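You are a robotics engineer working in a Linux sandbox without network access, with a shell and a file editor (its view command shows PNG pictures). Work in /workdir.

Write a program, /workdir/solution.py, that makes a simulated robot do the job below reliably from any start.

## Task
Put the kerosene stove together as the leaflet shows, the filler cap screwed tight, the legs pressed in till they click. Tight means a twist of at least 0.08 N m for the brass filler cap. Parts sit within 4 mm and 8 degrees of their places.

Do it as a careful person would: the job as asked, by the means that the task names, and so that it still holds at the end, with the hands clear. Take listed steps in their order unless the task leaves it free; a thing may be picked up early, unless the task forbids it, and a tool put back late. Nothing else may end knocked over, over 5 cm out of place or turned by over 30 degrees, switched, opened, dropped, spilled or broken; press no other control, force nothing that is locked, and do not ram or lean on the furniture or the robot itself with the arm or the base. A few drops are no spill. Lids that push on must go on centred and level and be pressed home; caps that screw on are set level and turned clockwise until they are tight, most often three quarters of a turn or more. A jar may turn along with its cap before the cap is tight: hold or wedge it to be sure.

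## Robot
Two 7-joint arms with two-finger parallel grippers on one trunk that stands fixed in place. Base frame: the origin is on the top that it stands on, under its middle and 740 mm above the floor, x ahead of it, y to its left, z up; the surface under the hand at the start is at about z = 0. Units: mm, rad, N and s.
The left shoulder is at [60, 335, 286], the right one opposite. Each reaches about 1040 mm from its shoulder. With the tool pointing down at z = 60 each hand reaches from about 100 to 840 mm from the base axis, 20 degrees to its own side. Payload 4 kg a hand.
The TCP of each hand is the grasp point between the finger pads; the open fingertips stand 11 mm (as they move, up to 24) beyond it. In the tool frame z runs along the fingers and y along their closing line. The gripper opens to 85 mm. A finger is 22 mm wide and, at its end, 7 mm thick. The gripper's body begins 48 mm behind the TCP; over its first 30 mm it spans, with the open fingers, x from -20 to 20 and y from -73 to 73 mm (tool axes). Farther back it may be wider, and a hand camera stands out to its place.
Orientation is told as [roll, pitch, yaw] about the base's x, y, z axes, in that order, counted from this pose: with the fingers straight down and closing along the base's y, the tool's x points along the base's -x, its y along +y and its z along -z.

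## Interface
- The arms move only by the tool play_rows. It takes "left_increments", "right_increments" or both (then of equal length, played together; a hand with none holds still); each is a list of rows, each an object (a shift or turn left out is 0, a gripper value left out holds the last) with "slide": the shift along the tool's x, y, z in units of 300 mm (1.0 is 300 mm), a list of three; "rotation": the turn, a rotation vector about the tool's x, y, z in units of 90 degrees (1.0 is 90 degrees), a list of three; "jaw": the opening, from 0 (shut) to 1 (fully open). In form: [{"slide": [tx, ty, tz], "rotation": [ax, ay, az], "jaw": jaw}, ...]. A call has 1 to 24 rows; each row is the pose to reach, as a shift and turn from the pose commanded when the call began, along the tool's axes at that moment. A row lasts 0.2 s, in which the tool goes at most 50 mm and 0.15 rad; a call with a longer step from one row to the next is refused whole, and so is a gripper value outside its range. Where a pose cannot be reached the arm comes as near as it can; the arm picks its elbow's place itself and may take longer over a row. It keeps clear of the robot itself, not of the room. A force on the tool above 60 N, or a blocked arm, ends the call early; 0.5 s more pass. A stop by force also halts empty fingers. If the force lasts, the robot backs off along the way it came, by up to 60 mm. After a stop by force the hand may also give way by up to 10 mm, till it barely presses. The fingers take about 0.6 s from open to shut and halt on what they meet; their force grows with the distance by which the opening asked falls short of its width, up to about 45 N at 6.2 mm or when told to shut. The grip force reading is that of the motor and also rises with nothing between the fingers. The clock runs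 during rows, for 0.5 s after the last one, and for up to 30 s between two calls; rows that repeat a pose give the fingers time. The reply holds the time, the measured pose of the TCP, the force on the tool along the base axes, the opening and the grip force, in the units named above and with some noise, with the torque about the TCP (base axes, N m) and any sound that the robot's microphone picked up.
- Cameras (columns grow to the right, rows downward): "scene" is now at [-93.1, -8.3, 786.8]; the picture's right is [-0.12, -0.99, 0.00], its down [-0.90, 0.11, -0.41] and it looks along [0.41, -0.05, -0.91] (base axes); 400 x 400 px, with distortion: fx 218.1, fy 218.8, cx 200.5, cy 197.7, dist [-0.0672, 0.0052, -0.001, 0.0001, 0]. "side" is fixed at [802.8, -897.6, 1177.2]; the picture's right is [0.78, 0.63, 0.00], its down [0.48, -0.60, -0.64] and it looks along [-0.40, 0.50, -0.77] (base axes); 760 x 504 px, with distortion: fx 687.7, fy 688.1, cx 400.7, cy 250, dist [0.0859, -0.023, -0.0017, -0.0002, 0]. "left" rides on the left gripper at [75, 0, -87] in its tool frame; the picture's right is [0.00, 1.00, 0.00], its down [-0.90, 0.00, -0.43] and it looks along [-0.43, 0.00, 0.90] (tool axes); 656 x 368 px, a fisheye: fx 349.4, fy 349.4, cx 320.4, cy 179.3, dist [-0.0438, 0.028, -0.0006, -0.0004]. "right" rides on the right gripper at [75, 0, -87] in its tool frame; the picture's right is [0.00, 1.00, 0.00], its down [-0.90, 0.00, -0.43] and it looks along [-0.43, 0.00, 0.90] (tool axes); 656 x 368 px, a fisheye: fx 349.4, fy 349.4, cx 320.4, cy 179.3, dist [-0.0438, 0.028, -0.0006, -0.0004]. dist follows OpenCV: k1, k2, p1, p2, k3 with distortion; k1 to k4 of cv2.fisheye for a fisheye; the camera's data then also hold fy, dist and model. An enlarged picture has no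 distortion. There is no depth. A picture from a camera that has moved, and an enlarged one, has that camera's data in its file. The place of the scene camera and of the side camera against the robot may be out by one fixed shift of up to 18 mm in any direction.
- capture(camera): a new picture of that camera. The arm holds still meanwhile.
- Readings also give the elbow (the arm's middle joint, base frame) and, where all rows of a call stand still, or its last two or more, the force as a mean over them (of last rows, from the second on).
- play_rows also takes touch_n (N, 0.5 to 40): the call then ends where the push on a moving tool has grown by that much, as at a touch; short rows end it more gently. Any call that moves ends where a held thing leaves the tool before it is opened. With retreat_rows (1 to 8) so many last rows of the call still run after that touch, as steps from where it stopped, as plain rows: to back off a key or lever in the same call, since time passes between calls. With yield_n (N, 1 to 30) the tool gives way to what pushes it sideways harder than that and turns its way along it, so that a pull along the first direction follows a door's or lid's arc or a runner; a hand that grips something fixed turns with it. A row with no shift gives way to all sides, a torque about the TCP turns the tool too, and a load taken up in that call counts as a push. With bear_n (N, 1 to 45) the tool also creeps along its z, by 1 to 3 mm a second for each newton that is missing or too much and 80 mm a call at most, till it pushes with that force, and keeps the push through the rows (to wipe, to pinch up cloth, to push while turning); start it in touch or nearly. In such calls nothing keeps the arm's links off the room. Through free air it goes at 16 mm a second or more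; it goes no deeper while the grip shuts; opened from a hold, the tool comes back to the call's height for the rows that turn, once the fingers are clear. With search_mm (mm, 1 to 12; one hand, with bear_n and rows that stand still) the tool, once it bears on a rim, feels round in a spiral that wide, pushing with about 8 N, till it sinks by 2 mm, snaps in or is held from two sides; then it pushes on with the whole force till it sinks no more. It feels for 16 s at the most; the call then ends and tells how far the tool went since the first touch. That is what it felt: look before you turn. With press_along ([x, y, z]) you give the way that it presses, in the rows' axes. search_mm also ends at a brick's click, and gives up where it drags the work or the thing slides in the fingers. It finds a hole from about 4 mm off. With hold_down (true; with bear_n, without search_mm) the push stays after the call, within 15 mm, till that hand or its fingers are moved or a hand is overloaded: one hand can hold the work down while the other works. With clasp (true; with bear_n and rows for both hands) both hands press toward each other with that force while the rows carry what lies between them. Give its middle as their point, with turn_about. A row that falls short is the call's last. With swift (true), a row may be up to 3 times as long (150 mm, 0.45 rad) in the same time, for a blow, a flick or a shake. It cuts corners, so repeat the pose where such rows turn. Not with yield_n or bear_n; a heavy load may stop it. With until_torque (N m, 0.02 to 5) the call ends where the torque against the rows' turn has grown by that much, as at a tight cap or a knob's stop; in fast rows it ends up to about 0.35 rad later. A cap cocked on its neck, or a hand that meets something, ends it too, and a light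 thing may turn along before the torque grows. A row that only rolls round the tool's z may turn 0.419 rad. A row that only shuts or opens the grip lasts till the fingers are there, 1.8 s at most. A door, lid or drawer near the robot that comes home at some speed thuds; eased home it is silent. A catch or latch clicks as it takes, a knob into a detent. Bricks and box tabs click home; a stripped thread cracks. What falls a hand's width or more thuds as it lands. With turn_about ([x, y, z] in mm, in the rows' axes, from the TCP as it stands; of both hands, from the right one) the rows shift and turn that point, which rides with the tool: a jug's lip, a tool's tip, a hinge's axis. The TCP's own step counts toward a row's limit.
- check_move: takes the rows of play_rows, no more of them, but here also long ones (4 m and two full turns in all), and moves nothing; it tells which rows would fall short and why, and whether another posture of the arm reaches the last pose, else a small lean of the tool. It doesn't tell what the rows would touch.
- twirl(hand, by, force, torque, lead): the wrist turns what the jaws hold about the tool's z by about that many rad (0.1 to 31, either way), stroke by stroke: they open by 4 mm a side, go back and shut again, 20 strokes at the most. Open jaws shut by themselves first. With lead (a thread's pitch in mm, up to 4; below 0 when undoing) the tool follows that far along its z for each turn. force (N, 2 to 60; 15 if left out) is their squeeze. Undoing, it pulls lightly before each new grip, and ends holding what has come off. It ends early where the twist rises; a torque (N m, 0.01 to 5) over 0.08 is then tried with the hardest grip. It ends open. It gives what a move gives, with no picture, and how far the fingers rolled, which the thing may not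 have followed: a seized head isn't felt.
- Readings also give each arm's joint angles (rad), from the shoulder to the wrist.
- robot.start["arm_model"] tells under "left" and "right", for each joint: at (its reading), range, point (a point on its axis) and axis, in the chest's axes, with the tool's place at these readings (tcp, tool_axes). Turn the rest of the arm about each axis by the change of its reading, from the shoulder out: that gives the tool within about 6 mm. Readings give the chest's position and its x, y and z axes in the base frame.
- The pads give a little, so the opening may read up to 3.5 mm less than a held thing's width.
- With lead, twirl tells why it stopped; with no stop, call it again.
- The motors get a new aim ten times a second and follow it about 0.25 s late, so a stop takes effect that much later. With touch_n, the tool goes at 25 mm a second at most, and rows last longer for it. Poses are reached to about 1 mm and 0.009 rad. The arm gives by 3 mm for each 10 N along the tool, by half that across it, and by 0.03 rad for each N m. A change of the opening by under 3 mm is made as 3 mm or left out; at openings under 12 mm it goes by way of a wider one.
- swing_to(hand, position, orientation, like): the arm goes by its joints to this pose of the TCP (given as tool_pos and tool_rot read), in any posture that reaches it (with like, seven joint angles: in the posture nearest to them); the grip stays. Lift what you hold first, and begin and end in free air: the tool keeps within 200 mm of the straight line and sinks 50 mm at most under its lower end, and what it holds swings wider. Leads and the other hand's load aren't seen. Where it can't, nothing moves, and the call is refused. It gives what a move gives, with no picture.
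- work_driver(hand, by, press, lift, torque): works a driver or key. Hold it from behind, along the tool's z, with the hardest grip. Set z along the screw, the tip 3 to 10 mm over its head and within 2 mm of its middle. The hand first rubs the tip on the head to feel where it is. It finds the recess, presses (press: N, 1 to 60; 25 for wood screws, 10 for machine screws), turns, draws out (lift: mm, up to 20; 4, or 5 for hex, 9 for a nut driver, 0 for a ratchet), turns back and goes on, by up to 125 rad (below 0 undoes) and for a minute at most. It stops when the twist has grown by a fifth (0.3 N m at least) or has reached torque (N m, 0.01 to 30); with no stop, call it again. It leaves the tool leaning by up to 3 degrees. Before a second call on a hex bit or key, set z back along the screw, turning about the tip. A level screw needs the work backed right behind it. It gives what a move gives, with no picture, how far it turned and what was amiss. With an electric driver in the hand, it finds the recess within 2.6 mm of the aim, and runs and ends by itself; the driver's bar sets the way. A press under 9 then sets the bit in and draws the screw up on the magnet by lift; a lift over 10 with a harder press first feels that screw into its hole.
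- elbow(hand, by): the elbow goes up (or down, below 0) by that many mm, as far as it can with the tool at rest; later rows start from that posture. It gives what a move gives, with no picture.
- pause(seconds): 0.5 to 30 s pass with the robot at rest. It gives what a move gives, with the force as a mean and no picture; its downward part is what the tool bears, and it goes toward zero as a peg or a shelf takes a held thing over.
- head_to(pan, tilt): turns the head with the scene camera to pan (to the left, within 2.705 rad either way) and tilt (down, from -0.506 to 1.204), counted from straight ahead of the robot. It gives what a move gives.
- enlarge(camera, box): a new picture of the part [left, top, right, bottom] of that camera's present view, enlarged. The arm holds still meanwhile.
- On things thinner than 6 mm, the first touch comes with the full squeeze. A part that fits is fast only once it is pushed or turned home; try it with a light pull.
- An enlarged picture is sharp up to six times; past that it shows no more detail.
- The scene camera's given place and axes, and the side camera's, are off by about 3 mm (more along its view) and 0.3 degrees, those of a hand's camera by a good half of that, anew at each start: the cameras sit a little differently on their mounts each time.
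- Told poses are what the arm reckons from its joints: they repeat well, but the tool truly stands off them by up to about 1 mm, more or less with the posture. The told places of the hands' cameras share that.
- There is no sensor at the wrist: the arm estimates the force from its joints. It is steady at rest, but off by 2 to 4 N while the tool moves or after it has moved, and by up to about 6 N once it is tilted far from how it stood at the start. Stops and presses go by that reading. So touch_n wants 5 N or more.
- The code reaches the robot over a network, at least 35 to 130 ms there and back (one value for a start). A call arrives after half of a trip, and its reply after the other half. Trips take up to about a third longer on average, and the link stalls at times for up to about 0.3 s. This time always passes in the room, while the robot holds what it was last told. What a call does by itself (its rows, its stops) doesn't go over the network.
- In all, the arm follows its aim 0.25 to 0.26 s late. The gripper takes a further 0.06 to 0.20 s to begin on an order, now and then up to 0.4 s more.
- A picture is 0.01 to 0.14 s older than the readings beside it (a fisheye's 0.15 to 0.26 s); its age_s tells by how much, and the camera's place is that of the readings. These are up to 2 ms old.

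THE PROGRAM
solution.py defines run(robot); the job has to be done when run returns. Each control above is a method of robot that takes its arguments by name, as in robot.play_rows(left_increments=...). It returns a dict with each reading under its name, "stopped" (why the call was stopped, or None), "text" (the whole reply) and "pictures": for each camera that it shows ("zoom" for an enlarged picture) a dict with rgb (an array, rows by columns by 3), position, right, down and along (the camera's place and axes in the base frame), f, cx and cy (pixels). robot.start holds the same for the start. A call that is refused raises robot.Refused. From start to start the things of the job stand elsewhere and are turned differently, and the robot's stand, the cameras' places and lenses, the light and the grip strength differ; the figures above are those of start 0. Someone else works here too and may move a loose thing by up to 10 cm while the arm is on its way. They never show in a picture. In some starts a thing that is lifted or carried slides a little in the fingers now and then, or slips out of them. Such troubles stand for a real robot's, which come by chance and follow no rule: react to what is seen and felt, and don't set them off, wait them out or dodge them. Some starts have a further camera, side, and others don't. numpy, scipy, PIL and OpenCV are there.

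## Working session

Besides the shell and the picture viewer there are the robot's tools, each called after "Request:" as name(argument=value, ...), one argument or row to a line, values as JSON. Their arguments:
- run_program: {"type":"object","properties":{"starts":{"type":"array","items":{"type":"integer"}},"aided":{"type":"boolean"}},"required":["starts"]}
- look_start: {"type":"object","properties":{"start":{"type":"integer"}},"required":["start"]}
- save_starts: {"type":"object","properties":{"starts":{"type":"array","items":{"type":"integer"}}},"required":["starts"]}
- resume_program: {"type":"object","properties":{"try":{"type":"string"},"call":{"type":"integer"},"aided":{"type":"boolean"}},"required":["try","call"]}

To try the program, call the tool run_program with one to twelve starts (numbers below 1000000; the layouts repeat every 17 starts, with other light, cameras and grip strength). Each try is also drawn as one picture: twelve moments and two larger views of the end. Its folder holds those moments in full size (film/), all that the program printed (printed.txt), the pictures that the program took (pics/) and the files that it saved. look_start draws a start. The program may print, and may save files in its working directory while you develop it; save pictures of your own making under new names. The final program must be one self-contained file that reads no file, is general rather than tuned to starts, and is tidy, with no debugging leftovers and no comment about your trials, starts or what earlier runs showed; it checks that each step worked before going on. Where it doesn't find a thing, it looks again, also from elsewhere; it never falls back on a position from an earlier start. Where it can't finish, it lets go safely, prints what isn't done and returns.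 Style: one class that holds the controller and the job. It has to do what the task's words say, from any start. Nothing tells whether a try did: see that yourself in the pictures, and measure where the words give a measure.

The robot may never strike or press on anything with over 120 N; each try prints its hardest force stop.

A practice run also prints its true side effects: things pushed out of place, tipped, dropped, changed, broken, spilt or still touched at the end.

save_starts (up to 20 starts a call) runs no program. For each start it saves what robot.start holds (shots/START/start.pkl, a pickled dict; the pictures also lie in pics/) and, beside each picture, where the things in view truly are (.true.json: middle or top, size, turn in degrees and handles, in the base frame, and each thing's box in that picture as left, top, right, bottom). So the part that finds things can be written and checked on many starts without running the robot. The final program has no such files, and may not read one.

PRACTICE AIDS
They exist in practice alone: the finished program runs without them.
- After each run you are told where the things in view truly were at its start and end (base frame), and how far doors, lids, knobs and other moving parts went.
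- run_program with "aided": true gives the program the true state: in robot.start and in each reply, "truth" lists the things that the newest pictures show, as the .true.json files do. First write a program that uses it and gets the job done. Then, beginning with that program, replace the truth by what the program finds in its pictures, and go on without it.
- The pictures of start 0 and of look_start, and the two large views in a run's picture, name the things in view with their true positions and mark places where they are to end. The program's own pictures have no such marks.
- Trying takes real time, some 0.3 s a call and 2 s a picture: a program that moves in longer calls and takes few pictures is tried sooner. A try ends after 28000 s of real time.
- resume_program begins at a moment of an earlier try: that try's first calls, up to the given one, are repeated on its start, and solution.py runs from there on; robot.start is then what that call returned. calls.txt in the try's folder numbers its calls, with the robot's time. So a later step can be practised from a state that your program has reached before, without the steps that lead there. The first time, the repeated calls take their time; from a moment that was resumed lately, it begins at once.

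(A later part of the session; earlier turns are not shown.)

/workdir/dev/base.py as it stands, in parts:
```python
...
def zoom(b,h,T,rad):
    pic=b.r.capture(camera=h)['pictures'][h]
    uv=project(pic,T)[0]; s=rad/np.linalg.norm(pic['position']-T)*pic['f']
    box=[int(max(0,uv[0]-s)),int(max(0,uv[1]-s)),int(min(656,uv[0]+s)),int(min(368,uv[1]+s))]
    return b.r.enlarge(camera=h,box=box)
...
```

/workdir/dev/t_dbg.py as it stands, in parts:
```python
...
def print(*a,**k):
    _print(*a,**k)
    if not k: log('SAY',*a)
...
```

Request:
resume_program(
  try="038_start100",
  call=567,
  aided=true,
)

```text
start 100: the program crashed; ended at 1038 s after 2 calls; force stops 0; side effects: ker rest is still touched; picture: runs/039_start100/film.png
truly, at the start (base frame, mm): stiff wick middle [203.0, 285.0, 33.0], turned -124.0 degrees; stiff wick middle [236.0, 263.0, 33.0], turned -124.0 degrees; stiff wick middle [181.0, 252.0, 33.0], turned -124.0 degrees; stiff wick middle [214.0, 230.0, 33.0], turned -124.0 degrees; stiff wick middle [159.0, 219.0, 33.0], turned -124.0 degrees; stiff wick middle [192.0, 197.0, 33.0], turned -124.0 degrees; narrow flame tube middle [316.0, 305.0, 40.0], turned -118.0 degrees; brass flame spreader middle [271.0, 415.0, 13.0], turned -5.0 degrees; wide flame tube middle [480.0, 295.0, 44.0], turned 127.0 degrees; stove top ring middle [377.0, -207.0, 8.0], turned -90.0 degrees; iron pot rest middle [175.0, -407.0, 15.0], turned 19.0 degrees; iron pot rest middle [334.0, -419.0, 15.0], turned -72.0 degrees; iron pot rest middle [245.0, -390.0, 15.0], turned 180.0 degrees; brass filler cap middle [306.0, 488.0, 9.0], turned 125.0 degrees; stove leg middle [144.0, -58.0, 74.0], turned -53.0 degrees; stove leg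 middle [172.0, -94.0, 74.0], turned -53.0 degrees
truly, at the end (base frame, mm): stiff wick middle [262.0, 12.0, 79.0], turned -135.0 degrees; stiff wick middle [291.0, -5.0, 79.0], turned -150.0 degrees; stiff wick middle [263.0, 46.0, 79.0], turned -135.0 degrees; narrow flame tube middle [292.0, 28.0, 119.0], turned -133.0 degrees; brass flame spreader middle [293.0, 28.0, 165.0], turned -19.0 degrees; wide flame tube middle [293.0, 28.0, 123.0], turned 81.0 degrees; stove top ring middle [293.0, 31.0, 195.0], turned -89.0 degrees; iron pot rest middle [175.0, -407.0, 15.0], turned 19.0 degrees; iron pot rest middle [334.0, -419.0, 15.0], turned -72.0 degrees; iron pot rest middle [325.0, 85.0, 195.0], turned 60.0 degrees; brass filler cap middle [206.0, 29.0, 59.0], turned 37.0 degrees; stove leg middle [255.0, 94.0, 120.0], turned 90.0 degrees; stove leg middle [254.0, -36.0, 120.0], turned 119.0 degrees; stove leg middle [367.0, 28.0, 120.0], turned 0.0 degrees; stove tank middle [292.0, 29.0, 45.0], turned -90.0 degrees; wick stand middle [198.0, 242.0, 14.0], turned -124.0 degrees
{'stopped': None, 'clock': 1036.5, 'left_tool_pos': [354.6, 505.7, 391.2], 'left_tool_rot': [0.0, -0.002, 1.573], 'left_ft_force': [0.8, -1.8, 0.5], 'left_moment': [0.64, -0.01, -0.11], 'left_gripper_width': 53.1, 'left_grasp_force': 0.0, 'left_joint angles': [-0.436, 0.065, 0.115, 1.522, -0.007, 1.555, 2.119], 'left_elbow': [83.1, 347.0, 706.0], 'right_tool_pos': [324.8, 85.3, 218.8], 'right_tool_rot': [0.002, -0.297, 1.052], 'right_ft_force': [-0.8, 1.0, 3.6], 'right_moment': [0.17, -0.17, 0.31], 'right_gripper_width': 8.7, 'right_grasp_force': 35.4, 'right_joint angles': [1.456, 0.365, 0.628, 1.824, -0.386, 0.754, -2.73], 'right_elbow': [84.0, -178.0, 678.2], "right joints allow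 a turn about the tool's z of": [0.873, -6.283], 'chest position': [0.2, 0.1, 285.9], 'chest axes': [[1.0, 0.0, 0.0], [0.0, 1.0, 0.0], [0.0, 0.0, 1.0]], 'head pan, tilt': [-0.049, 0.941]}
0.0
left_joint angles: [-0.436, 0.065, 0.115, 1.522, -0.007, 1.555, 2.119]
left_elbow: [83.1, 347.0, 706.0]
right_tool_pos: [324.8, 85.3, 218.8]
right_tool_rot: [0.002, -0.297, 1.052]
right_ft_force: [-0.8, 1.0, 3.6]
right_moment: [0.17, -0.17, 0.31]
right_gripper_width: 8.7
right_grasp_force: 35.4
right_joint angles: [1.456, 0.365, 0.628, 1.824, -0.386, 0.754, -2.73]
right_elbow: [84.0, -178.0, 678.2]
right joints allow a turn about the tool's z of: [0.873, -6.283]
chest position: [0.2, 0.1, 285.9]
chest axes: [[1.0, 0.0, 0.0], [0.0, 1.0, 0.0], [0.0, 0.0, 1.0]]
head pan, tilt: [-0.049, 0.941]
Traceback (most recent call last):
  File "solution.py", line 8, in run
    print(hand, r[hand + "_ft_force"], [t for t in r.get("truth", []) if "rest" in t["name"] or "ring" in t["name"]])
                ~^^^^^^^^^^^^^^^^^^^^
KeyError: 'left_ft_force'
```

```bash
cd /workdir/dev; sed -n 280,350p src/a_geometry.py; cat > ../solution.py <<'EOF'
def run(robot):
    hand = "right"
    robot.pause(seconds=0.5)
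    r = robot.capture(camera=hand)
    print([t for t in r.get("truth", []) if "rest" in t["name"] or "ring" in t["name"]])
    robot.enlarge(camera=hand, box=[230, 130, 410, 310])
    robot.enlarge(camera=hand, box=[140, 0, 500, 360])
EOF
```

```text
# ---------------------------------------------------------------- the stove and the robot

WICK_SEATS = [polar(34, (30 + 60 * k) * DEG, 50) for k in range(6)]
LEG_SEATS = [polar(75, 120 * k * DEG, 52) for k in range(3)]
NECK = polar(86, np.pi, 62)
TRAY_FLOOR = 79.0
POCKETS = [frame(polar(70.7, (60 + 120 * k) * DEG, 6), turn(Z, (60 + 120 * k) * DEG)) for k in range(3)]

# The wicks and the legs come standing in the holes of wooden blocks.
HOLES = {"wick": [(x, y, 4) for x in (-40, 0, 40) for y in (-20, 20)], "leg": [(x, 0, 6) for x in (-45, 0, 45)]}

MODELS = {
    "tank": shape(
        [solid([(0, 0), (105, 0), (105, 46), (101, 50), (0, 50)], sharp=False),
         solid([(0, 75), (53, 75), (53, 87), (47.8, 87), (47.8, 79), (20.2, 79), (20.2, 84), (18, 87), (0, 87)]),
         solid([(0, 50), (9, 50), (9, 60.8), (8, 62), (6.2, 62), (0, 62)], at=NECK * (1, 1, 0))]
        + [tube(4.3, 6.5, 50, 89, at=seat * (1, 1, 0)) for seat in WICK_SEATS]
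        + [tube(4.3, 9, 50, 64, at=seat * (1, 1, 0)) for seat in LEG_SEATS],
        ("green", "pale", "dark"), fold=1),
    "leaflet": shape([solid([(-97, 0), (97, 0), (55, 262)], half=210)], ("pale",), fold=1),
    "ring": shape(
        [solid([(52, 0), (92, 0), (92, 14), (89, 14), (89, 6), (52, 6)])]
        + [box((-14.7, 14.7), 8, (0, 9), at=p[:3, 3], yaw=np.arctan2(p[1, 3], p[0, 3])) for p in POCKETS]
        + [box((-11.85, 11.85), 5.15, (0, 9), at=p[:3, 3], yaw=np.arctan2(p[1, 3], p[0, 3]), cut=True) for p in POCKETS]
        + [tube(0, 4.85, 0, 6, at=seat * (1, 1, 0), cut=True) for seat in LEG_SEATS],
        ("green", "pale"), fold=3),
    "wick block": shape(
        [box((-57, 57), 37, (0, 28))] + [tube(0, 4.3, 0, 24, at=hole, cut=True) for hole in HOLES["wick"]],
        ("yellow",), fold=2),
    "leg block": shape(
        [box((-62, 62), 17, (0, 17.5))] + [tube(0, 4.3, 0, 11.5, at=hole, cut=True) for hole in HOLES["leg"]],
        ("yellow",), fold=2),
    "wide tube": shape([tube(42.8, 47, 0, 88)], ("steel",)),
    "narrow tube": shape([tube(21, 24, 0, 80)], ("steel",)),
    "spreader": shape(
        [solid([(0, 0), (19, 0), (20.3, 1.5), (20.3, 7), (25, 7), (25, 10), (8, 10), (8, 23.3), (6.5, 25), (0, 25)])],
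        ("yellow",)),
    "cap": shape([solid([(0, 12), (9.35, 12), (9.35, 0), (13.25, 0), (13.25, 18), (0, 18)])], ("yellow",)),
    "rest": shape(
        [solid([(-9.8, 0), (9.8, 0), (11, 1.2), (11, 26.4), (7.4, 30), (-11, 30), (-32, 30), (-32, 25.2),
                (-11, 16.4), (-11, 1.2)], half=4.45)], ("dark",), fold=1),
    "leg": shape(
        [solid([(0, 0), (2.8, 0), (3.8, 1.5), (3.8, 12), (9, 12), (9, 19.7), (6.5, 19.7), (6.5, 124), (3.8, 124),
                (3.8, 131), (2, 136), (0, 136)])], ("dark",)),
    "wick": shape([solid([(0, 0), (3, 0), (3.9, 1.5), (3.9, 56), (3, 58), (0, 58)])], ("cream",)),
}

REVERSIBLE = ("wick", "narrow tube", "wide tube")
MISTAKABLE = {"dark": ("narrow tube", "wide tube"), "cream": ("leaflet", "wick block", "leg block"),
              "yellow": ("wick block", "leg block")}

# The tilts about y, in degrees, at which a part can come to rest on the table, the handiest first.
TILTS = {"cap": (0, 90, 180), "wick": (90,), "leg": (91.3,), "narrow tube": (0, 90), "wide tube": (0, 90),
         "spreader": (0, 139, 180), "ring": (0,), "rest": (0, -48.8, 90, 180)}
STANCES = {kind: [resting(MODELS[kind], turn(Y, tilt * DEG)) for tilt in tilts] for kind, tilts in TILTS.items()}
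STANCES["rest"][3:3] = [resting(MODELS["rest"], turn(X, side * DEG)) for side in (90, -90)]
STANDING_UP = [kind for kind, tilts in TILTS.items() if tilts[0] == 0]

# The leaflet's steps: the part, what takes it, its place there, and how deep it goes in.
STEPS = ([("cap", "tank", frame(NECK - 6 * Z), 6)]
         + [("wick", "tank", frame(seat), 39) for seat in WICK_SEATS]
         + [("narrow tube", "tank", frame(TRAY_FLOOR * Z), 8), ("spreader", "narrow tube", frame(73 * Z), 7),
            ("wide tube", "tank", frame(TRAY_FLOOR * Z), 8)]
         + [("leg", "tank", frame(seat), 12) for seat in LEG_SEATS]
         + [("ring", "leg", frame(176 * Z), 12)]
         + [("rest", "ring", pocket, 9) for pocket in POCKETS])

MAST = Record(kind="mast", pose=frame(), model=shape(
    [tube(0, 52, 0, 85), box((-115, 75), 30, (85, 125)),
```

Request:
resume_program(
  try="038_start100",
  call=567,
  aided=true,
)

```text
start 100: the program ran to its end; ended at 1038 s after 4 calls; force stops 0; side effects: ker rest is still touched; picture: runs/040_start100/film.png
truly, at the start (base frame, mm): stiff wick middle [203.0, 285.0, 33.0], turned -124.0 degrees; stiff wick middle [236.0, 263.0, 33.0], turned -124.0 degrees; stiff wick middle [181.0, 252.0, 33.0], turned -124.0 degrees; stiff wick middle [214.0, 230.0, 33.0], turned -124.0 degrees; stiff wick middle [159.0, 219.0, 33.0], turned -124.0 degrees; stiff wick middle [192.0, 197.0, 33.0], turned -124.0 degrees; narrow flame tube middle [316.0, 305.0, 40.0], turned -118.0 degrees; brass flame spreader middle [271.0, 415.0, 13.0], turned -5.0 degrees; wide flame tube middle [480.0, 295.0, 44.0], turned 127.0 degrees; stove top ring middle [377.0, -207.0, 8.0], turned -90.0 degrees; iron pot rest middle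 [175.0, -407.0, 15.0], turned 19.0 degrees; iron pot rest middle [334.0, -419.0, 15.0], turned -72.0 degrees; iron pot rest middle [245.0, -390.0, 15.0], turned 180.0 degrees; brass filler cap middle [306.0, 488.0, 9.0], turned 125.0 degrees; stove leg middle [144.0, -58.0, 74.0], turned -53.0 degrees; stove leg middle [172.0, -94.0, 74.0], turned -53.0 degrees
truly, at the end (base frame, mm): stiff wick middle [321.0, 12.0, 79.0], turned -150.0 degrees; stiff wick middle [262.0, 12.0, 79.0], turned -135.0 degrees; stiff wick middle [291.0, -5.0, 79.0], turned -150.0 degrees; stiff wick middle [263.0, 46.0, 79.0], turned -135.0 degrees; narrow flame tube middle [292.0, 28.0, 119.0], turned -133.0 degrees; brass flame spreader middle [293.0, 28.0, 165.0], turned -19.0 degrees; wide flame tube middle [293.0, 28.0, 123.0], turned 81.0 degrees; stove top ring middle [293.0, 31.0, 195.0], turned -89.0 degrees; iron pot rest middle [175.0, -407.0, 15.0], turned 19.0 degrees; iron pot rest middle [334.0, -419.0, 15.0], turned -72.0 degrees; iron pot rest middle [325.0, 85.0, 195.0], turned 60.0 degrees; brass filler cap middle [206.0, 29.0, 59.0], turned 37.0 degrees; stove leg middle [255.0, 94.0, 120.0], turned 90.0 degrees; stove leg middle [254.0, -36.0, 120.0], turned 119.0 degrees; stove leg middle [367.0, 28.0, 120.0], turned 0.0 degrees; stove tank middle [292.0, 29.0, 45.0], turned -90.0 degrees
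[{'name': 'stove top ring', 'centre': [293.0, 31.0, 195.0], 'size': [184.0, 181.0, 15.0], 'yaw': -89.0, 'tilt': 15, 'foot_top_z': [156.0, 234.0]}, {'name': 'iron pot rest', 'centre': [175.0, -407.0, 15.0], 'size': [43.0, 9.0, 30.0], 'yaw': 19.0, 'tilt': 0, 'foot_top_z': [0.0, 30.0]}, {'name': 'iron pot rest', 'centre': [334.0, -419.0, 15.0], 'size': [43.0, 9.0, 30.0], 'yaw': -72.0, 'tilt': 0, 'foot_top_z': [0.0, 30.0]}, {'name': 'iron pot rest', 'centre': [325.0, 85.0, 195.0], 'size': [43.0, 9.0, 30.0], 'yaw': 60.0, 'tilt': 2, 'foot_top_z': [179.0, 211.0]}]
```

```bash
cd /workdir/dev; cp final_038.py ../solution.py; ls ../runs/040_start100/pics | tail; python3 - <<'EOF'
import cv2,glob,numpy as np
fs=sorted(glob.glob('/workdir/runs/040_start100/pics/*zoom.png'))[-2:]
ims=[cv2.resize(cv2.imread(f),(700,700)) for f in fs]
cv2.imwrite('/tmp/m100b.png',(255*(np.hstack(ims)/255.)**0.7).astype(np.uint8))
EOF
cat src/b_vision.py
```

```text
623_right.json
623_right.png
624_zoom.json
624_zoom.png
625_zoom.json
625_zoom.png


# ---------------------------------------------------------------- pictures

def project(view, points):
    """The pixels at which a view shows points of the base frame."""
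    x, y, z = np.moveaxis((points - view.pose[:3, 3]) @ view.pose[:3, :3], -1, 0)
    if view.fisheye is None:
        scale = 1 / np.maximum(z, 1.0)
    else:
        radius = np.hypot(x, y) + 1e-9
        angle = np.arctan2(radius, z)
        scale = angle * np.polyval([*view.fisheye[::-1], 1], np.minimum(angle, 1.3) ** 2) / radius
    return np.stack([view.f * scale * x + view.centre[0], view.f * scale * y + view.centre[1]], -1)


def within(view, pixels, margin=3):
    return ((pixels >= margin) & (pixels < np.array(view.rgb.shape[1::-1]) - 1 - margin)).all(-1)


def lookup(image, pixels, layer=Ellipsis):
    column = np.clip(pixels[..., 0] + 0.5, 0, image.shape[-1] - 1).astype(int)
    row = np.clip(pixels[..., 1] + 0.5, 0, image.shape[-2] - 1).astype(int)
    return image[layer, row, column]


def pixel_size(view, point):
    return np.linalg.norm(point - view.pose[:3, 3]) / view.f


def tones(view):
    """The picture with its shadows lifted, so that edges count alike in light and shade."""
    lifted = np.sqrt(view.rgb.astype(np.float32) + 6)
    return lifted * (11 / np.median(lifted))


def edge_layers(view, shrink):
    """For eight directions, how clearly an edge runs across them at each pixel of the shrunk picture."""
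    if shrink not in view.cache:
        image = cv2.GaussianBlur(tones(view), (0, 0), 0.7 * shrink)[::shrink, ::shrink]
        dx, dy = (cv2.Sobel(image, cv2.CV_32F, *order) / 8 for order in ((1, 0), (0, 1)))
        angles = np.arange(8, dtype=np.float32) * np.pi / 8
        slopes = np.stack([np.linalg.norm(dx * np.cos(a) + dy * np.sin(a), axis=2) for a in angles])
        clear = np.maximum(slopes - np.roll(slopes, 4, 0) - np.median(slopes), 0)
        view.cache[shrink] = (clear / (clear + 0.35)).astype(np.float16)
    return view.cache[shrink]


def visible_outline(view, thing, others, pixels_apart):
    """The points and directions, in the thing's frame, of those of its edges that a view shows.

    Where the thing names a favoured direction, edges that run otherwise are thinned out.
    """
    eye, favoured = view.pose[:3, 3], getattr(thing, "favoured", None)
    spacing = pixels_apart * pixel_size(view, middle(thing)) * (1.0 if favoured is None else 0.7)
    points, directions = outline(thing.model, carried(inverse(thing.pose), eye), spacing)
    placed = carried(thing.pose, points)
    shown = within(view, project(view, placed))
    if favoured is not None:
        shown &= (np.abs(directions @ favoured) > 0.5) | (np.arange(len(points)) % 4 == 0)
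    shown[shown] = ~hidden(placed[shown], eye, [thing, *view.robot, *others])
    return points[shown], directions[shown]


def edge_normals(view, points, directions):
    pixels = project(view, points)
    along = project(view, points + 0.1 * directions) - pixels
    along /= np.linalg.norm(along, axis=-1, keepdims=True) + 1e-12
    return pixels, along[..., ::-1] * (1, -1)


def match_edges(view, thing, others, window):
    """Pair the thing's edges with the picture's.

    Gives the model's points, each one's miss in pixels, how that changes as the point moves,
    and how far the pairing can be trusted.
    """
    points, directions = visible_outline(view, thing, others, 5)
    points, directions = carried(thing.pose, points), directions @ thing.pose[:3, :3].T
    pixels, normals = edge_normals(view, points, directions)
    if "slopes" not in view.cache:
        image = cv2.GaussianBlur(tones(view), (0, 0), 0.9)
        slopes = np.stack([cv2.Sobel(image, cv2.CV_32F, *order) / 8 for order in ((1, 0), (0, 1))])
        view.cache["slopes"] = np.moveaxis(slopes, -1, 1), np.median(np.linalg.norm(slopes, axis=-1))
    slopes, grain = view.cache["slopes"]
    steps = np.arange(-window - 0.5, window + 0.6, 0.25)
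    probes = (pixels[:, None] + steps[:, None] * normals[:, None]).T[::-1]
    dx, dy = (np.stack([map_coordinates(c, probes, order=1, mode="nearest") for c in slope]) for slope in slopes)
    across = np.linalg.norm(dx * normals[:, 0] + dy * normals[:, 1], axis=0)
    along = np.linalg.norm(dy * normals[:, 0] - dx * normals[:, 1], axis=0)
    clear = np.maximum(across - 1.5 * along - grain, 0)
    clear = clear / (clear + 0.15)
    clear[1:-1] *= (across[1:-1] >= across[:-2]) & (across[1:-1] >= across[2:])
    clear[[0, -1]] = 0
    best = (clear * np.exp(-0.5 * (steps[:, None] / window) ** 2)).argmax(0)
    change = np.stack([((project(view, points + 0.1 * axis) - pixels) * normals).sum(1) for axis in (X, Y, Z)], 1)
    return points, steps[best], change / 0.1, clear[best, np.arange(len(best))]


def solve_robustly(slopes, misses, trust, offset, softness):
    """The step, in units of each parameter's spread, that best takes up the misses."""
    step = np.zeros(slopes.shape[1])
    for _ in range(6):
        weight = 0.3 * trust / (1 + ((misses - slopes @ step) / softness) ** 2)
        normal = slopes.T @ (weight[:, None] * slopes) + np.eye(len(step))
        step = np.linalg.solve(normal, slopes.T @ (weight * misses) - offset)
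    return step


def align(views, thing, others, freedom):
    """Move the thing, within the freedom's twists, to where its edges roughly meet those of the views."""
    random = np.random.default_rng(0)
    pivot, start = carried(thing.pose, thing.model.centre), thing.pose
    shifts, turns = np.linalg.norm(freedom.reshape(-1, 2, 3), axis=2).T
    reach = np.max(shifts + turns * thing.model.size / 2)
    edges = [visible_outline(view, thing, others, 8) for view in views]
    best, spread = np.zeros((1, len(freedom))), 1.0
    while True:
        tries = best[random.integers(len(best), size=150 * len(freedom))]
        tries = np.vstack([best, tries + spread * random.uniform(-1, 1, tries.shape)])
        poses = twisted(start, tries @ freedom, pivot)
        score, finest = -0.01 * (tries ** 2).sum(1), True
        for view, (points, directions) in zip(views, edges):
            if len(points) < 8:
                continue
            sizes = np.array([spread * reach / 6, thing.model.size / 30]) / pixel_size(view, pivot)
            shrink = int(2 ** np.floor(np.log2(np.clip(sizes.min(), 1, 8))))
            finest &= sizes[0] < 0.4
            keep = random.permutation(len(points))[:250]
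            pixels, normals = edge_normals(view, carried(poses, points[keep]),
                                           directions[keep] @ np.swapaxes(poses[:, :3, :3], 1, 2))
            layer = np.round(np.arctan2(normals[..., 1], normals[..., 0]) * 8 / np.pi).astype(int) % 8
            found = lookup(edge_layers(view, shrink), pixels / shrink, layer) * within(view, pixels)
            score += found.mean(1, dtype=float) / len(views)
        order = np.argsort(-score)
        best, spread = tries[order[:8]], spread / 2
        if finest:
            thing.pose = poses[order[0]]
            return


def refine(views, thing, others, freedom):
    """Settle the thing on the edges near its own.  Gives the share of its edges that the views bear out."""
    pivot, offset = carried(thing.pose, thing.model.centre), np.zeros(len(freedom))
    for window in (3.0, 2.0, 1.5):
        matches = [match_edges(view, thing, others, window) for view in views]
        points, misses, change, trust = map(np.concatenate, zip(*matches))
        if len(points) < 12:
            return 0.0
        slopes = np.hstack([change, np.cross(points - pivot, change)]) @ freedom.T
        step = solve_robustly(slopes, misses, trust, offset, window / 3)
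        thing.pose, offset = twisted(thing.pose, step @ freedom, pivot), offset + step
    return float(np.mean(trust * np.exp(-0.5 * (misses - slopes @ step) ** 2)))


def evidence(views, thing, others):
    """How much speaks for a fitted thing: each edge that the views bear out counts for it, each other against it."""
    return (thing.support - 0.4) * sum(len(visible_outline(view, thing, others, 5)[0]) for view in views)


def fit(views, thing, others, freedom):
    """Move the thing, within the freedom's twists, to where the views show it.  Gives their support, from 0 to 1."""
    align(views, thing, others, freedom)
    return refine(views, thing, others, freedom)


def freedom_of(shifts=(), turns=()):
    """Twists for a fit: each shift and each turn is a vector as long as it may be large."""
    return np.array([[*v, 0, 0, 0] for v in shifts] + [[0, 0, 0, *v] for v in turns], float)
```

View /tmp/m100b.png

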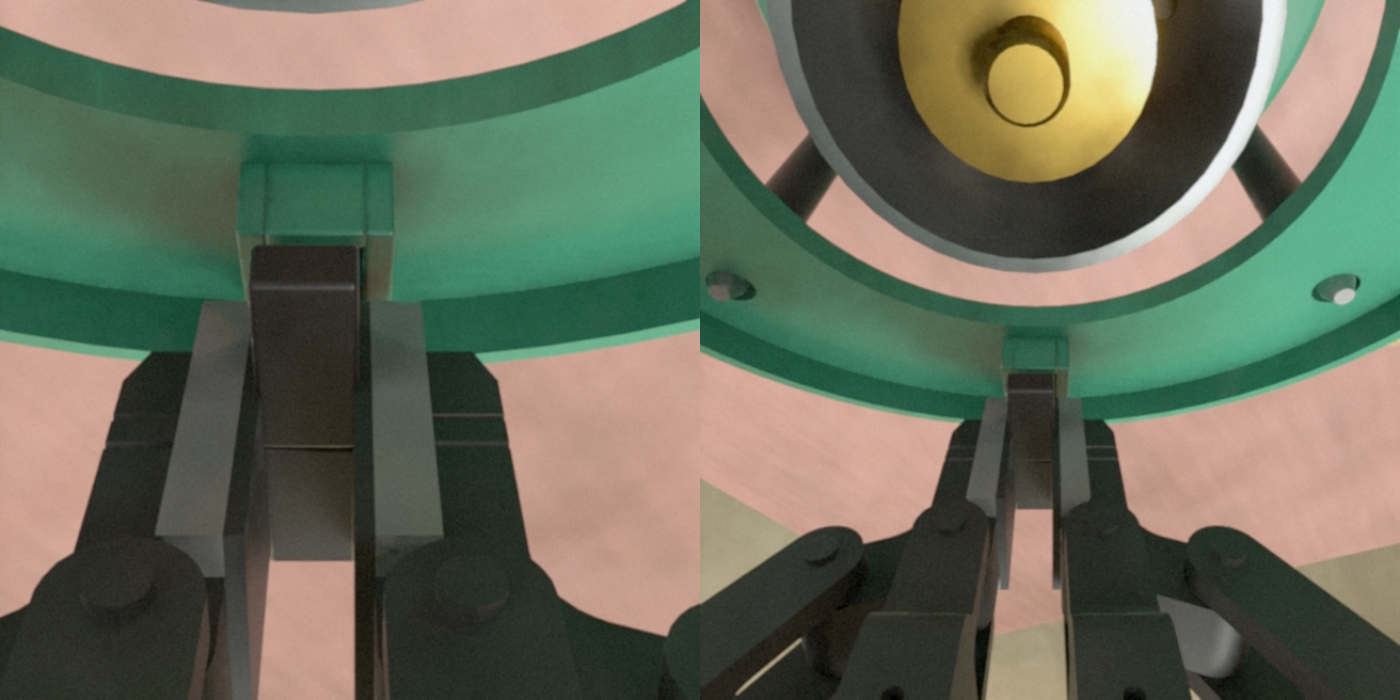

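```bash
cd /workdir/dev; ls t_*.py; for f in t_drop.py; do [ -f $f ] && cat $f; done; grep -h "CHECKPOINT.*rest try 1" ../runs/036_start6[0124]/log.txt ../runs/036_start5*/log.txt; sed -n 801,838p ../runs/036_start62/log.txt | cut -c1-200
```

```text
t_a.py
t_b.py
t_dbg.py
t_next.py
t_state.py
t_survey.py
CHECKPOINT 560 step 14 rest try 1 clock 1092.1
CHECKPOINT 585 step 15 rest try 1 clock 1138.3
CHECKPOINT 628 step 16 rest try 1 clock 1201.7
CHECKPOINT 630 step 14 rest try 1 clock 1323.2
CHECKPOINT 656 step 15 rest try 1 clock 1371.8
CHECKPOINT 685 step 16 rest try 1 clock 1420.4
CHECKPOINT 589 step 14 rest try 1 clock 1179.3
CHECKPOINT 638 step 15 rest try 1 clock 1273.9
CHECKPOINT 667 step 16 rest try 1 clock 1320.8
CHECKPOINT 514 step 14 rest try 1 clock 995.3
CHECKPOINT 541 step 15 rest try 1 clock 1040.3
CHECKPOINT 569 step 16 rest try 1 clock 1082.0
CHECKPOINT 602 step 14 rest try 1 clock 1155.7
CHECKPOINT 626 step 15 rest try 1 clock 1191.2
CHECKPOINT 655 step 16 rest try 1 clock 1249.9
CHECKPOINT 523 step 14 rest try 1 clock 989.2
CHECKPOINT 549 step 15 rest try 1 clock 1031.7
CHECKPOINT 593 step 16 rest try 1 clock 1099.0
CHECKPOINT 638 step 15 rest try 1 clock 1273.9
PLAN rest [ 270.71 -323.84    4.45] 1 None 0.3s
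PLAN rest [ 263.68 -432.45   15.  ] 1 ('right', 6.3, 69, 122, 'tilts', 15, 15) 0.7s
  #639 1278.7 play_ r [358.2, 51.4, 256.0] [0.0, -0.016, -2.082] F [-1.5, -0.6, 0.0] w 19.2   
  #640 1281.5 swing r [438.2, -258.8, 191.4] [-0.025, -0.133, -3.011] F [-1.1, -0.1, -0.3] w 19.2  [0.147, 0.401, -0.017, 1.761, -0.024, 1.112, -0.023] 
  #641 1284.2 swing r [291.2, -461.3, 143.2] [0.0, -0.26, 2.33] F [-0.6, -0.7, -0.5] w 19.2  [-0.583, 0.339, 0.007, 2.101, -0.073, 0.956, -0.171] 
  view 114 right zoom 3.0
  fit rest [114] s=0.69 at [ 266.06 -432.05    0.1 ] moved [2.38 0.4  0.1 ] [ 0.    0.   -0.02]
  #644 1287.6 play_ r [278.3, -447.1, 63.7] [0.0, -0.26, 2.33] F [-0.6, -0.9, 0.5] w 19.2   
  #645 1289.2 play_ r [279.0, -444.7, 63.3] [0.001, -0.26, 2.33] F [-0.8, -1.2, 0.1] w 19.2   
  view 115 right zoom 2.0
  fit rest [114, 115] s=0.62 at [ 266.21 -432.4    -0.29] moved [ 0.15 -0.35 -0.39] [ 0.    0.   -0.14]
  #648 1291.6 play_ r [279.1, -446.0, 63.7] [0.0, -0.26, 2.33] F [-0.6, -1.2, 0.2] w 19.2   
  #649 1293.6 play_ r [274.7, -440.5, 38.3] [0.001, -0.26, 2.33] F [1.0, -0.9, 1.3] w 19.2 {'touch_n': 9}  
  #650 1294.8 play_ r [274.6, -440.7, 38.3] [0.001, -0.26, 2.33] F [1.0, -1.0, 1.1] w 8.7   
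  #651 1297.2 play_ r [274.9, -441.0, 83.5] [0.0, -0.26, 2.33] F [0.6, -2.6, -0.8] w 8.7 {'touch_n': 20}  
  #652 1299.5 play_ r [274.6, -441.4, 264.1] [0.0, -0.26, 2.332] F [-0.6, -1.4, -0.9] w 8.7   
  #653 1303.3 swing r [359.8, -262.6, 256.5] [0.003, -0.129, -1.981] F [-0.6, -1.2, 0.4] w 8.7  [0.232, 0.122, -0.094, 1.911, 0.119, 1.196, 0.787] 
  #654 1307.0 swing r [263.5, -7.9, 263.8] [0.004, -0.258, 0.012] F [-1.2, -1.1, 1.6] w 8.7  [1.129, 0.15, -0.077, 1.88, 0.293, 1.033, 1.808] 
  #655 1308.4 play_ r [263.3, -7.2, 244.8] [0.004, -0.258, 0.011] F [0.6, -0.6, 1.5] w 8.7 {'touch_n': 14}  
  #656 1309.5 pause r [263.3, -7.4, 244.8] [0.002, -0.258, 0.011] F [0.2, -0.5, 1.7] w 8.7   
  view 116 right zoom 1.8
  fit rest [116] s=0.65 at [275.99  -8.17 204.42] moved [ 0.97 -0.94 -1.76] [-0.32 -0.39 -0.  ]
  fit ring [116] s=0.63 at [325.42  -7.53 175.04] moved [ 0.1  -0.47 -0.88] [0.02 0.04 0.2 ]
  #658 1311.5 play_ r [252.7, -8.5, 244.1] [0.002, -0.258, 0.011] F [0.4, -0.1, 1.3] w 8.7 {'touch_n': 14}  
  #659 1312.5 play_ r [252.5, -7.0, 234.0] [0.002, -0.258, 0.011] F [0.4, 0.3, 1.1] w 8.7 {'touch_n': 14}  
  #660 1313.3 play_ r [252.4, -7.1, 234.4] [0.002, -0.258, 0.011] F [0.2, 0.2, 1.1] w 8.7 {'touch_n': 14}  
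  #661 1314.1 play_ r [252.6, -7.3, 232.9] [0.002, -0.258, 0.011] F [0.0, 0.1, 1.2] w 8.7 {'touch_n': 14}  
  #662 1317.1 play_ r [253.0, -7.8, 221.8] [0.002, -0.258, 0.011] F [0.1, -0.5, 1.0] w 8.7 {'touch_n': 7}  
  #663 1318.3 play_ r [253.0, -7.8, 221.8] [0.002, -0.258, 0.011] F [0.2, -0.6, 1.5] w 19.2   
  #664 1319.7 play_ r [252.3, -7.5, 253.2] [0.004, -0.258, 0.011] F [-1.0, -1.1, 2.2] w 19.2   
RELEASED rest [255.19  -8.66 181.37] [   0.42   -0.41 -179.55]
  view 117 right zoom 1.5
  fit ring [117] s=0.70 at [325.24  -7.29 174.81] moved [-0.18  0.25 -1.11] [ 0.01  0.04 -0.02]
  view 118 right zoom 2.0
  fit None [118] s=0.50 at [325.34  -7.28 105.  ] moved [-0.34  0.25 -0.92] [-0.   0.  -0.3]
  fit rest [118] s=0.60 at [264.54  -9.28 181.48] moved [-0.69 -0.98 -0.5 ] [-1.54  1.09 -0.  ]
CHECKPOINT 667 step 16 rest try 1 clock 1320.8
```

```bash
cd /workdir/dev; cat src/b_vision2.py
```

```text
# ---------------------------------------------------------------- finding things

def ramp(value, zero, one):
    return np.clip((value - zero) / (one - zero), 0, 1)


def table_pixels(rgb):
    """Where a picture shows the pink table top."""
    red, green, blue = np.moveaxis(np.log(cv2.GaussianBlur(rgb, (0, 0), 1.0).astype(np.float32) + 4), -1, 0)
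    redness = red - green
    return (redness > 0.2) & (redness < 0.7) & (green - blue < 0.7 * redness) & (green > blue - 0.15) & (red > 4.2)


def colour_share(view, colours):
    """How much each pixel has one of the named colours, judged against the table's."""
    logs = np.log(cv2.GaussianBlur(view.rgb, (0, 0), 0.6).astype(np.float32) + 4)
    table = table_pixels(view.rgb)
    reference = np.median(logs[table], axis=0) if table.mean() > 0.02 else np.log([180, 128, 118], dtype=np.float32)
    red, green, blue = np.moveaxis(logs - reference, -1, 0)
    glaring = ramp(green - max(green.max(), 0.5), -0.1, -0.04) * ramp(logs[..., 1] - logs[..., 2], 0.05, 0.1)
    yellow = np.maximum(ramp(green - blue, 0.15, 0.3), glaring) * ramp(red - green, -0.6, -0.45)
    greenish = ramp(red - green, -0.45, -0.65)
    plain = ramp(red - green, -0.08, -0.18) * (1 - greenish) * ramp(green - blue, 0.4, 0.25)
    pale = plain * ramp(green, -0.7, -0.4)
    shaded = ramp(green - blue, 0.04, 0.1) * ramp(green - blue, 0.45, 0.35) * ramp(green, 0.05, -0.1)
    shares = {
        "yellow": yellow, "green": greenish, "pale": pale,
        "cream": np.maximum(pale * np.maximum(ramp(green - blue, -0.07, -0.02), glaring),
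                            shaded * ramp(red - green, 0.08, 0.0)) * ramp(red - green, -0.5, -0.38),
        "dark": ramp(red, -0.4, -0.75) * (1 - greenish * ramp(green, -1.0, -0.6)) * ramp(green - blue, 0.5, 0.35),
        "steel": np.maximum(plain, ramp(red, -0.15, -0.35)) * (1 - yellow) * (1 - greenish)}
    return np.max([shares[name] for name in colours], axis=0)


def uncovered(view, things):
    """A mask of the pixels that show neither the robot nor one of the things."""
    mask = np.ones(view.rgb.shape[:2], np.uint8)
    for thing in [*view.robot, *things]:
        for patch in thing.model.patches:
            points = carried(thing.pose, patch)
            points = points[(points - view.pose[:3, 3]) @ view.pose[:3, 2] > 30]
            if len(points) > 2:
                pixels = np.clip(project(view, points), -4000, 4000).astype(np.int32)
                cv2.fillConvexPoly(mask, cv2.convexHull(pixels), 0)
    return cv2.erode(mask, np.ones((3, 3), np.uint8)).astype(np.float32)


def colour_match(model, poses, views, masks, shares, samples):
    """For each pose, how well the views show a model's colours on it and others around it."""
    score = np.zeros(len(poses))
    for points, weight in ((model.core, 1.0), (model.halo, -0.7)):
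        placed, hits, seen = carried(poses, points[:samples]), 0.0, 0.2 * samples
        for view, share, mask in zip(views, shares, masks):
            pixels = project(view, placed)
            shown = within(view, pixels)
            hits, seen = hits + (lookup(share, pixels) * shown).sum(1), seen + (lookup(mask, pixels) * shown).sum(1)
        score += weight * hits / seen
    return score


def likely_poses(model, stance, views, masks, shares, area):
    """The few places and turns in an area where the colours best match a model in a stance."""
    step = max(4.0, model.size / 14)
    spots = grid(area, step)
    middles, promising = spots + Z * carried(stance, model.centre)[2], np.zeros(len(spots), bool)
    reach = step + max(distance(model, model.centre[None])[0], 0)
    for view, share in zip(views, shares):
        pixels = project(view, middles)
        away = cv2.distanceTransform((share < 0.6).astype(np.uint8), cv2.DIST_L2, 3)
        ranges = np.linalg.norm(middles - view.pose[:3, 3], axis=1)
        promising |= within(view, pixels) & (lookup(away, pixels) * ranges / view.f < reach)
    fold = model.fold if abs(stance[2, 2]) > 0.99 else 1
    yaws = np.arange(0, 2 * np.pi / fold, 15 * DEG) if fold else np.zeros(1)
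    centred = shifted(stance, -carried(stance, model.centre) * (1, 1, 0))
    poses = (frame(spots[promising, None], turn(Z, yaws)) @ centred).reshape(-1, 4, 4)
    poses = poses[piecemeal(lambda some: (outside(area, carried(some, model.core[:10])) < 10).all(1), poses, 5000)]
    for samples, keep in ((10, 2000), (60, None)):
        score = piecemeal(lambda some: colour_match(model, some, views, masks, shares, samples), poses, 5000)
        order = np.argsort(-score)[:keep]
        poses, score = poses[order], score[order]
    found = []
    while len(found) < 5 and len(score) and score[0] > 0.2:
        found.append(poses[0])
        centres = carried(poses, model.centre)
        alike = (poses[:, :3, :3] * poses[0, :3, :3]).sum((1, 2)) > 1 + 2 * np.cos(25 * DEG)
        apart = (np.linalg.norm(centres - centres[0], axis=1) > min(model.size / 2, 3 * step)) | ~alike
        poses, score = poses[apart], score[apart]
    return found


def outside(area, points):
    """How far points lie outside a convex area whose corners run anticlockwise; below zero inside."""
    sides = np.roll(area, -1, 0) - area
    normals = sides[:, ::-1] * (1, -1) / np.linalg.norm(sides, axis=1, keepdims=True)
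    return (points[..., :2] @ normals.T - (area * normals).sum(1)).max(-1)


def grid(area, step):
    """Points that far apart all over an area of the table."""
    (left, front), (right, back) = area.min(0), area.max(0)
    spots = np.stack(np.meshgrid(np.arange(left, right, step), np.arange(front, back, step), 0.0), -1).reshape(-1, 3)
    return spots[outside(area, spots) < 0]


def square(middle, half):
    return middle[:2] + half * np.array([(-1, -1), (1, -1), (1, 1), (-1, 1)])


def clarity(view, points, things):
    """How well a view shows each of the points, from 0 to 1."""
    eye = view.pose[:3, 3]
    shown = within(view, project(view, points), 15)
    shown[shown] = ~hidden(points[shown], eye, [*view.robot, *things])
    covered = np.array([gap(point, things, reach=1) < 0 for point in points])
    return np.maximum(shown * ramp(np.linalg.norm(points - eye, axis=1), 800, 550), covered)


def on_table(thing, shift, yaw):
    """The freedom of a thing that rests on a level surface."""
    round_from_above = thing.model.fold == 0 and abs(thing.pose[2, 2]) > 0.99
    return freedom_of([shift * X, shift * Y], [] if round_from_above else [yaw * Z])


def table_outline(picture):
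    """The corners of the table top, from a picture of the scene camera."""
    mask = cv2.morphologyEx(table_pixels(picture["rgb"]).astype(np.uint8), cv2.MORPH_OPEN, np.ones((5, 5), np.uint8))
    _, labels, stats, _ = cv2.connectedComponentsWithStats(mask)
    sizes = stats[:, cv2.CC_STAT_AREA] * (np.arange(len(stats)) > 0)
    pixels = np.argwhere((sizes > 0.1 * sizes.max())[labels])[:, None, ::-1].astype(float)
    lens = np.array([[picture["f"], 0, picture["cx"]], [0, picture.get("fy", picture["f"]), picture["cy"]], [0, 0, 1]])
    slopes = cv2.undistortPoints(pixels, lens, picture.get("dist"))[:, 0]
    rays = slopes @ np.stack([picture["right"], picture["down"]]) + picture["along"]
    rays = rays[rays[:, 2] < -0.3]
    points = picture["position"] - rays * picture["position"][2] / rays[:, 2:]
    corners = cv2.boxPoints(cv2.minAreaRect(points[:, :2].astype(np.float32)))
    return cv2.convexHull(corners, clockwise=False)[:, 0].astype(float)


def elbow_room(table):
    """The area over which the arms may move: the table and a rim, but for its corners, which walls may come near."""
    corners = []
    for before, corner, after in zip(np.roll(table, 1, 0), table, np.roll(table, -1, 0)):
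        coming, going = unit(corner - before), unit(after - corner)
        corners += [corner - 200 * going - 290 * coming, corner, corner + 200 * coming + 290 * going]
    return np.array(corners)


def camera_pose(picture):
    axes = np.stack([picture["right"], picture["down"], picture["along"]], 1)
    return frame(picture["position"], Rotation.from_matrix(axes).as_matrix())


def search(sought, views, known, area, guesses=()):
    """The places in an area of the table where the views may show a thing, the likeliest first, with their merits."""
    model, found, poses = sought.model, [], list(guesses)
    masks = [uncovered(view, known) for view in views]
    shares = [colour_share(view, model.colours) * mask for view, mask in zip(views, masks)]
    for stance in sought.stances:
        poses += likely_poses(model, stance, views, masks, shares, area)
    for pose in poses:
        thing = Record(model=model, pose=pose)
        shown = np.array([core_shown(view, mask, thing) for view, mask in zip(views, masks)])
        showing, thing.shown = [view for view, row in zip(views, shown) if row.mean() > 0.25], shown.any(0).mean()
        if thing.shown > 0.5 and showing:
            freedom = np.vstack([on_table(thing, max(4, model.size / 10), 12 * DEG), freedom_of([3 * Z])])
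            thing.support = fit(showing, thing, known, freedom)
            thing.merit = thing.support * colour_match(model, thing.pose[None], views, masks, shares, 60)[0]
            thing.pose = shifted(thing.pose, Z * (pose[2, 3] - thing.pose[2, 3]))
            if gap(carried(thing.pose, model.core), [MAST, *known]) > -2:
                found.append(thing)
    for view in views:
        view.cache.clear()
    return sorted(found, key=lambda thing: -thing.merit)


def colour_volume(model, views, known, table, centre, radius):
    """Cells in the space over a part of the table that tell how well the views bear out a model's colours there.

    A cell is near 1 where all views that can see it show those colours, near -1 where they do not,
    and lower still inside the known things.  A colour says little where a known thing accounts for it.
    """
    cell, reach = max(3.0, model.size / 24), radius + model.size
    top = max(surface(thing)[:, 2].max() for thing in known) if known else 0.0
    axes = [np.arange(-reach, reach, cell) + centre[0], np.arange(-reach, reach, cell) + centre[1],
            np.arange(-model.size, top + 1.5 * model.size, cell)]
    origin, counts = np.array([axis[0] for axis in axes]), [len(axis) for axis in axes]
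    alike = [thing for thing in known if any(thing.kind in MISTAKABLE.get(colour, ()) for colour in model.colours)]
    masks = [uncovered(view, []) for view in views]
    shares = [np.minimum(colour_share(view, model.colours), 0.73 + 0.27 * uncovered(view, alike)) for view in views]

    def places(numbers):
        return origin + cell * np.stack(np.unravel_index(numbers, counts), 1)

    def judge(numbers):
        points, votes, weights = places(numbers), 0.0, 0.7
        room = gaps(points, known, 0.7 * model.size)
        values = np.where(room < -cell / 2, -3.0, -1.0).astype(np.float32)
        near = (room >= -cell / 2) & (room < 0.7 * model.size) & (outside(table, points) < -10)
        near &= np.linalg.norm((points - centre)[:, :2], axis=1) < radius
        for view, mask, share in zip(views, masks, shares):
            pixels = project(view, points[near])
            shown = within(view, pixels) * lookup(mask, pixels)
            shown[shown > 0] = ~hidden(points[near][shown > 0], view.pose[:3, 3], known)
            votes, weights = votes + shown * (3 * lookup(share, pixels) - 2), weights + shown
        values[near] = np.maximum(votes / weights, -1)
        return values

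    values = piecemeal(judge, np.arange(np.prod(counts)), 100000).reshape(counts)
    return Record(values=values, origin=origin, cell=cell, places=places)


def attitudes(model):
    """Rotations that cover, some 15 degrees apart, all the ways in which a model can be turned."""
    count = 220 if model.fold == 0 else 120
    tilts, headings = np.arccos(np.linspace(1, -1, count)), np.arange(count) * np.pi * (3 - np.sqrt(5))
    rolls = np.arange(0, 2 * np.pi / model.fold, 2 * np.pi / min(model.size / 2.4, 60)) if model.fold else np.zeros(1)
    return ((turn(Z, headings) @ turn(Y, tilts))[:, None] @ turn(Z, rolls)).reshape(-1, 3, 3)


def likely_anywhere(model, volume, count):
    """The poses, at any height and tilt, at which a model best fills the cells that have its colours."""
    values, strides = volume.values.ravel(), np.array(volume.values.strides) // volume.values.itemsize
    nearness = uniform_filter(np.maximum(volume.values, 0) ** 2, int(0.7 * model.size / volume.cell) | 1).ravel()
    spots = np.argsort(-nearness)[:30000]
    rotations, rows = attitudes(model), []
    for number, rotation in enumerate(rotations):
        core, halo = (np.round((points - model.centre) @ rotation.T / volume.cell).astype(int) @ strides
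                      for points in (model.core, model.halo))
        kept = spots[np.argpartition(-values.take(spots + core[:12, None], mode="clip").sum(0), 400)[:400]]
        score = (values.take(kept + core[:, None], mode="clip").mean(0)
                 - np.maximum(values.take(kept + halo[:, None], mode="clip"), 0).mean(0))
        rows += [(score[best], kept[best], number) for best in np.argsort(-score)[:40]]
    _, spots, numbers = np.array(sorted(rows, reverse=True)).T.astype(int)
    centres, rotations, found = volume.places(spots), rotations[numbers], []
    while len(found) < count and len(centres):
        found.append(frame(centres[0] - rotations[0] @ model.centre, rotations[0]))
        alike = (rotations * rotations[0]).sum((1, 2)) > 1 + 2 * np.cos(30 * DEG)
        if model.fold == 0:
            alike = rotations[:, :, 2] @ rotations[0, :, 2] > np.cos(25 * DEG)
        apart = (np.linalg.norm(centres - centres[0], axis=1) > 2.5 * volume.cell) | ~alike
        centres, rotations = centres[apart], rotations[apart]
    return found


def search_anywhere(model, views, known, table, centre, radius, guesses=()):
    """The likeliest pose of a thing that may lie on or against the known ones near a place, with its merit."""
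    known = [thing for thing in known if np.linalg.norm((surface(thing) - centre)[:, :2], axis=1).min() < radius + 60]
    volume = colour_volume(model, views, known, table, centre, radius)

    def fitted(pose):
        thing = Record(model=model, pose=pose)
        for size in (1.0, 0.4):
            turns = 0.2 * size * thing.pose[:3, :3].T[:3 if model.fold else 2]
            thing.support = fit(views, thing, known, freedom_of(1.3 * size * volume.cell * np.eye(3), turns))
            if thing.support < 0.2:
                break
        cells = (carried(thing.pose, model.core) - volume.origin) / volume.cell
        colour = np.maximum(map_coordinates(volume.values, cells.T, order=0, cval=-1), -1).mean()
        points = surface(thing)
        afloat = gaps(points, known, 20).min() - 3
        shown = sorted(np.mean(within(view, project(view, points))
                               & ~hidden(points, view.pose[:3, 3], known + view.robot)) for view in views)
        thing.merit = thing.support * ramp(colour, -0.8, 0.4) * ramp(afloat, 6, 0) * ramp(shown[-2], 0.05, 0.35)
        return thing

    best = max(map(fitted, [*guesses, *likely_anywhere(model, volume, 30)]), key=lambda thing: thing.merit)
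    if model is MODELS["cap"] and (twin := fitted(upended(best))).merit > 0.7 * best.merit:
        return max(best, twin, key=lambda thing: evidence(views, thing, known))
    return best


def register(view, things, others):
    """Take up the small error in a view's pose by fitting things that are known.  Gives the fit's support."""
    seen = group(things)
    support = fit([view], seen, others, freedom_of([3 * X, 3 * Y, 2 * Z], [0.01 * Z]))
    if support > 0.25:
        view.pose = things[0].pose @ inverse(seen.pose) @ view.pose
    return support


def core_shown(view, mask, thing):
    """Which points of a thing's core fall on pixels that a mask leaves open."""
    pixels = project(view, carried(thing.pose, thing.model.core))
    return within(view, pixels) * lookup(mask, pixels)


def hand_eye(sights, others, pose):
    """The pose of a thing and the camera's shift on its mount that agree best with several views.

    Each sight is a view and the thing as fitted to that view alone.
    """
    own = freedom_of([10 * X, 10 * Y, 0.6 * Z], [0.002 * X, 0.002 * Y, 0.1 * Z])
    mount = freedom_of([2 * X, 2 * Y, 3 * Z], [0.003 * X, 0.003 * Y, 0.003 * Z])
    equations = []
    for view, seen in sights:
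        points, misses, change, trust = match_edges(view, seen, others, 2.0)
        points_now = carried(pose @ inverse(seen.pose), points)
        misses = misses + ((points - points_now) * change).sum(1)
        eye, axes = view.pose[:3, 3], view.pose[:3, :3]
        slopes = np.hstack([np.hstack([change, np.cross(points - pose[:3, 3], change)]) @ own.T,
                            -np.hstack([change @ axes, np.cross(points - eye, change) @ axes]) @ mount.T])
        equations.append((slopes, misses, trust))
    slopes, misses, trust = map(np.concatenate, zip(*equations))
    step = np.zeros(12)
    for softness in (30.0, 3.0, 0.7):
        step += solve_robustly(slopes, misses - slopes @ step, trust, step, softness)
    return twisted(pose, step[:6] @ own, pose[:3, 3]), twisted(np.eye(4), step[6:] @ mount, np.zeros(3))
```

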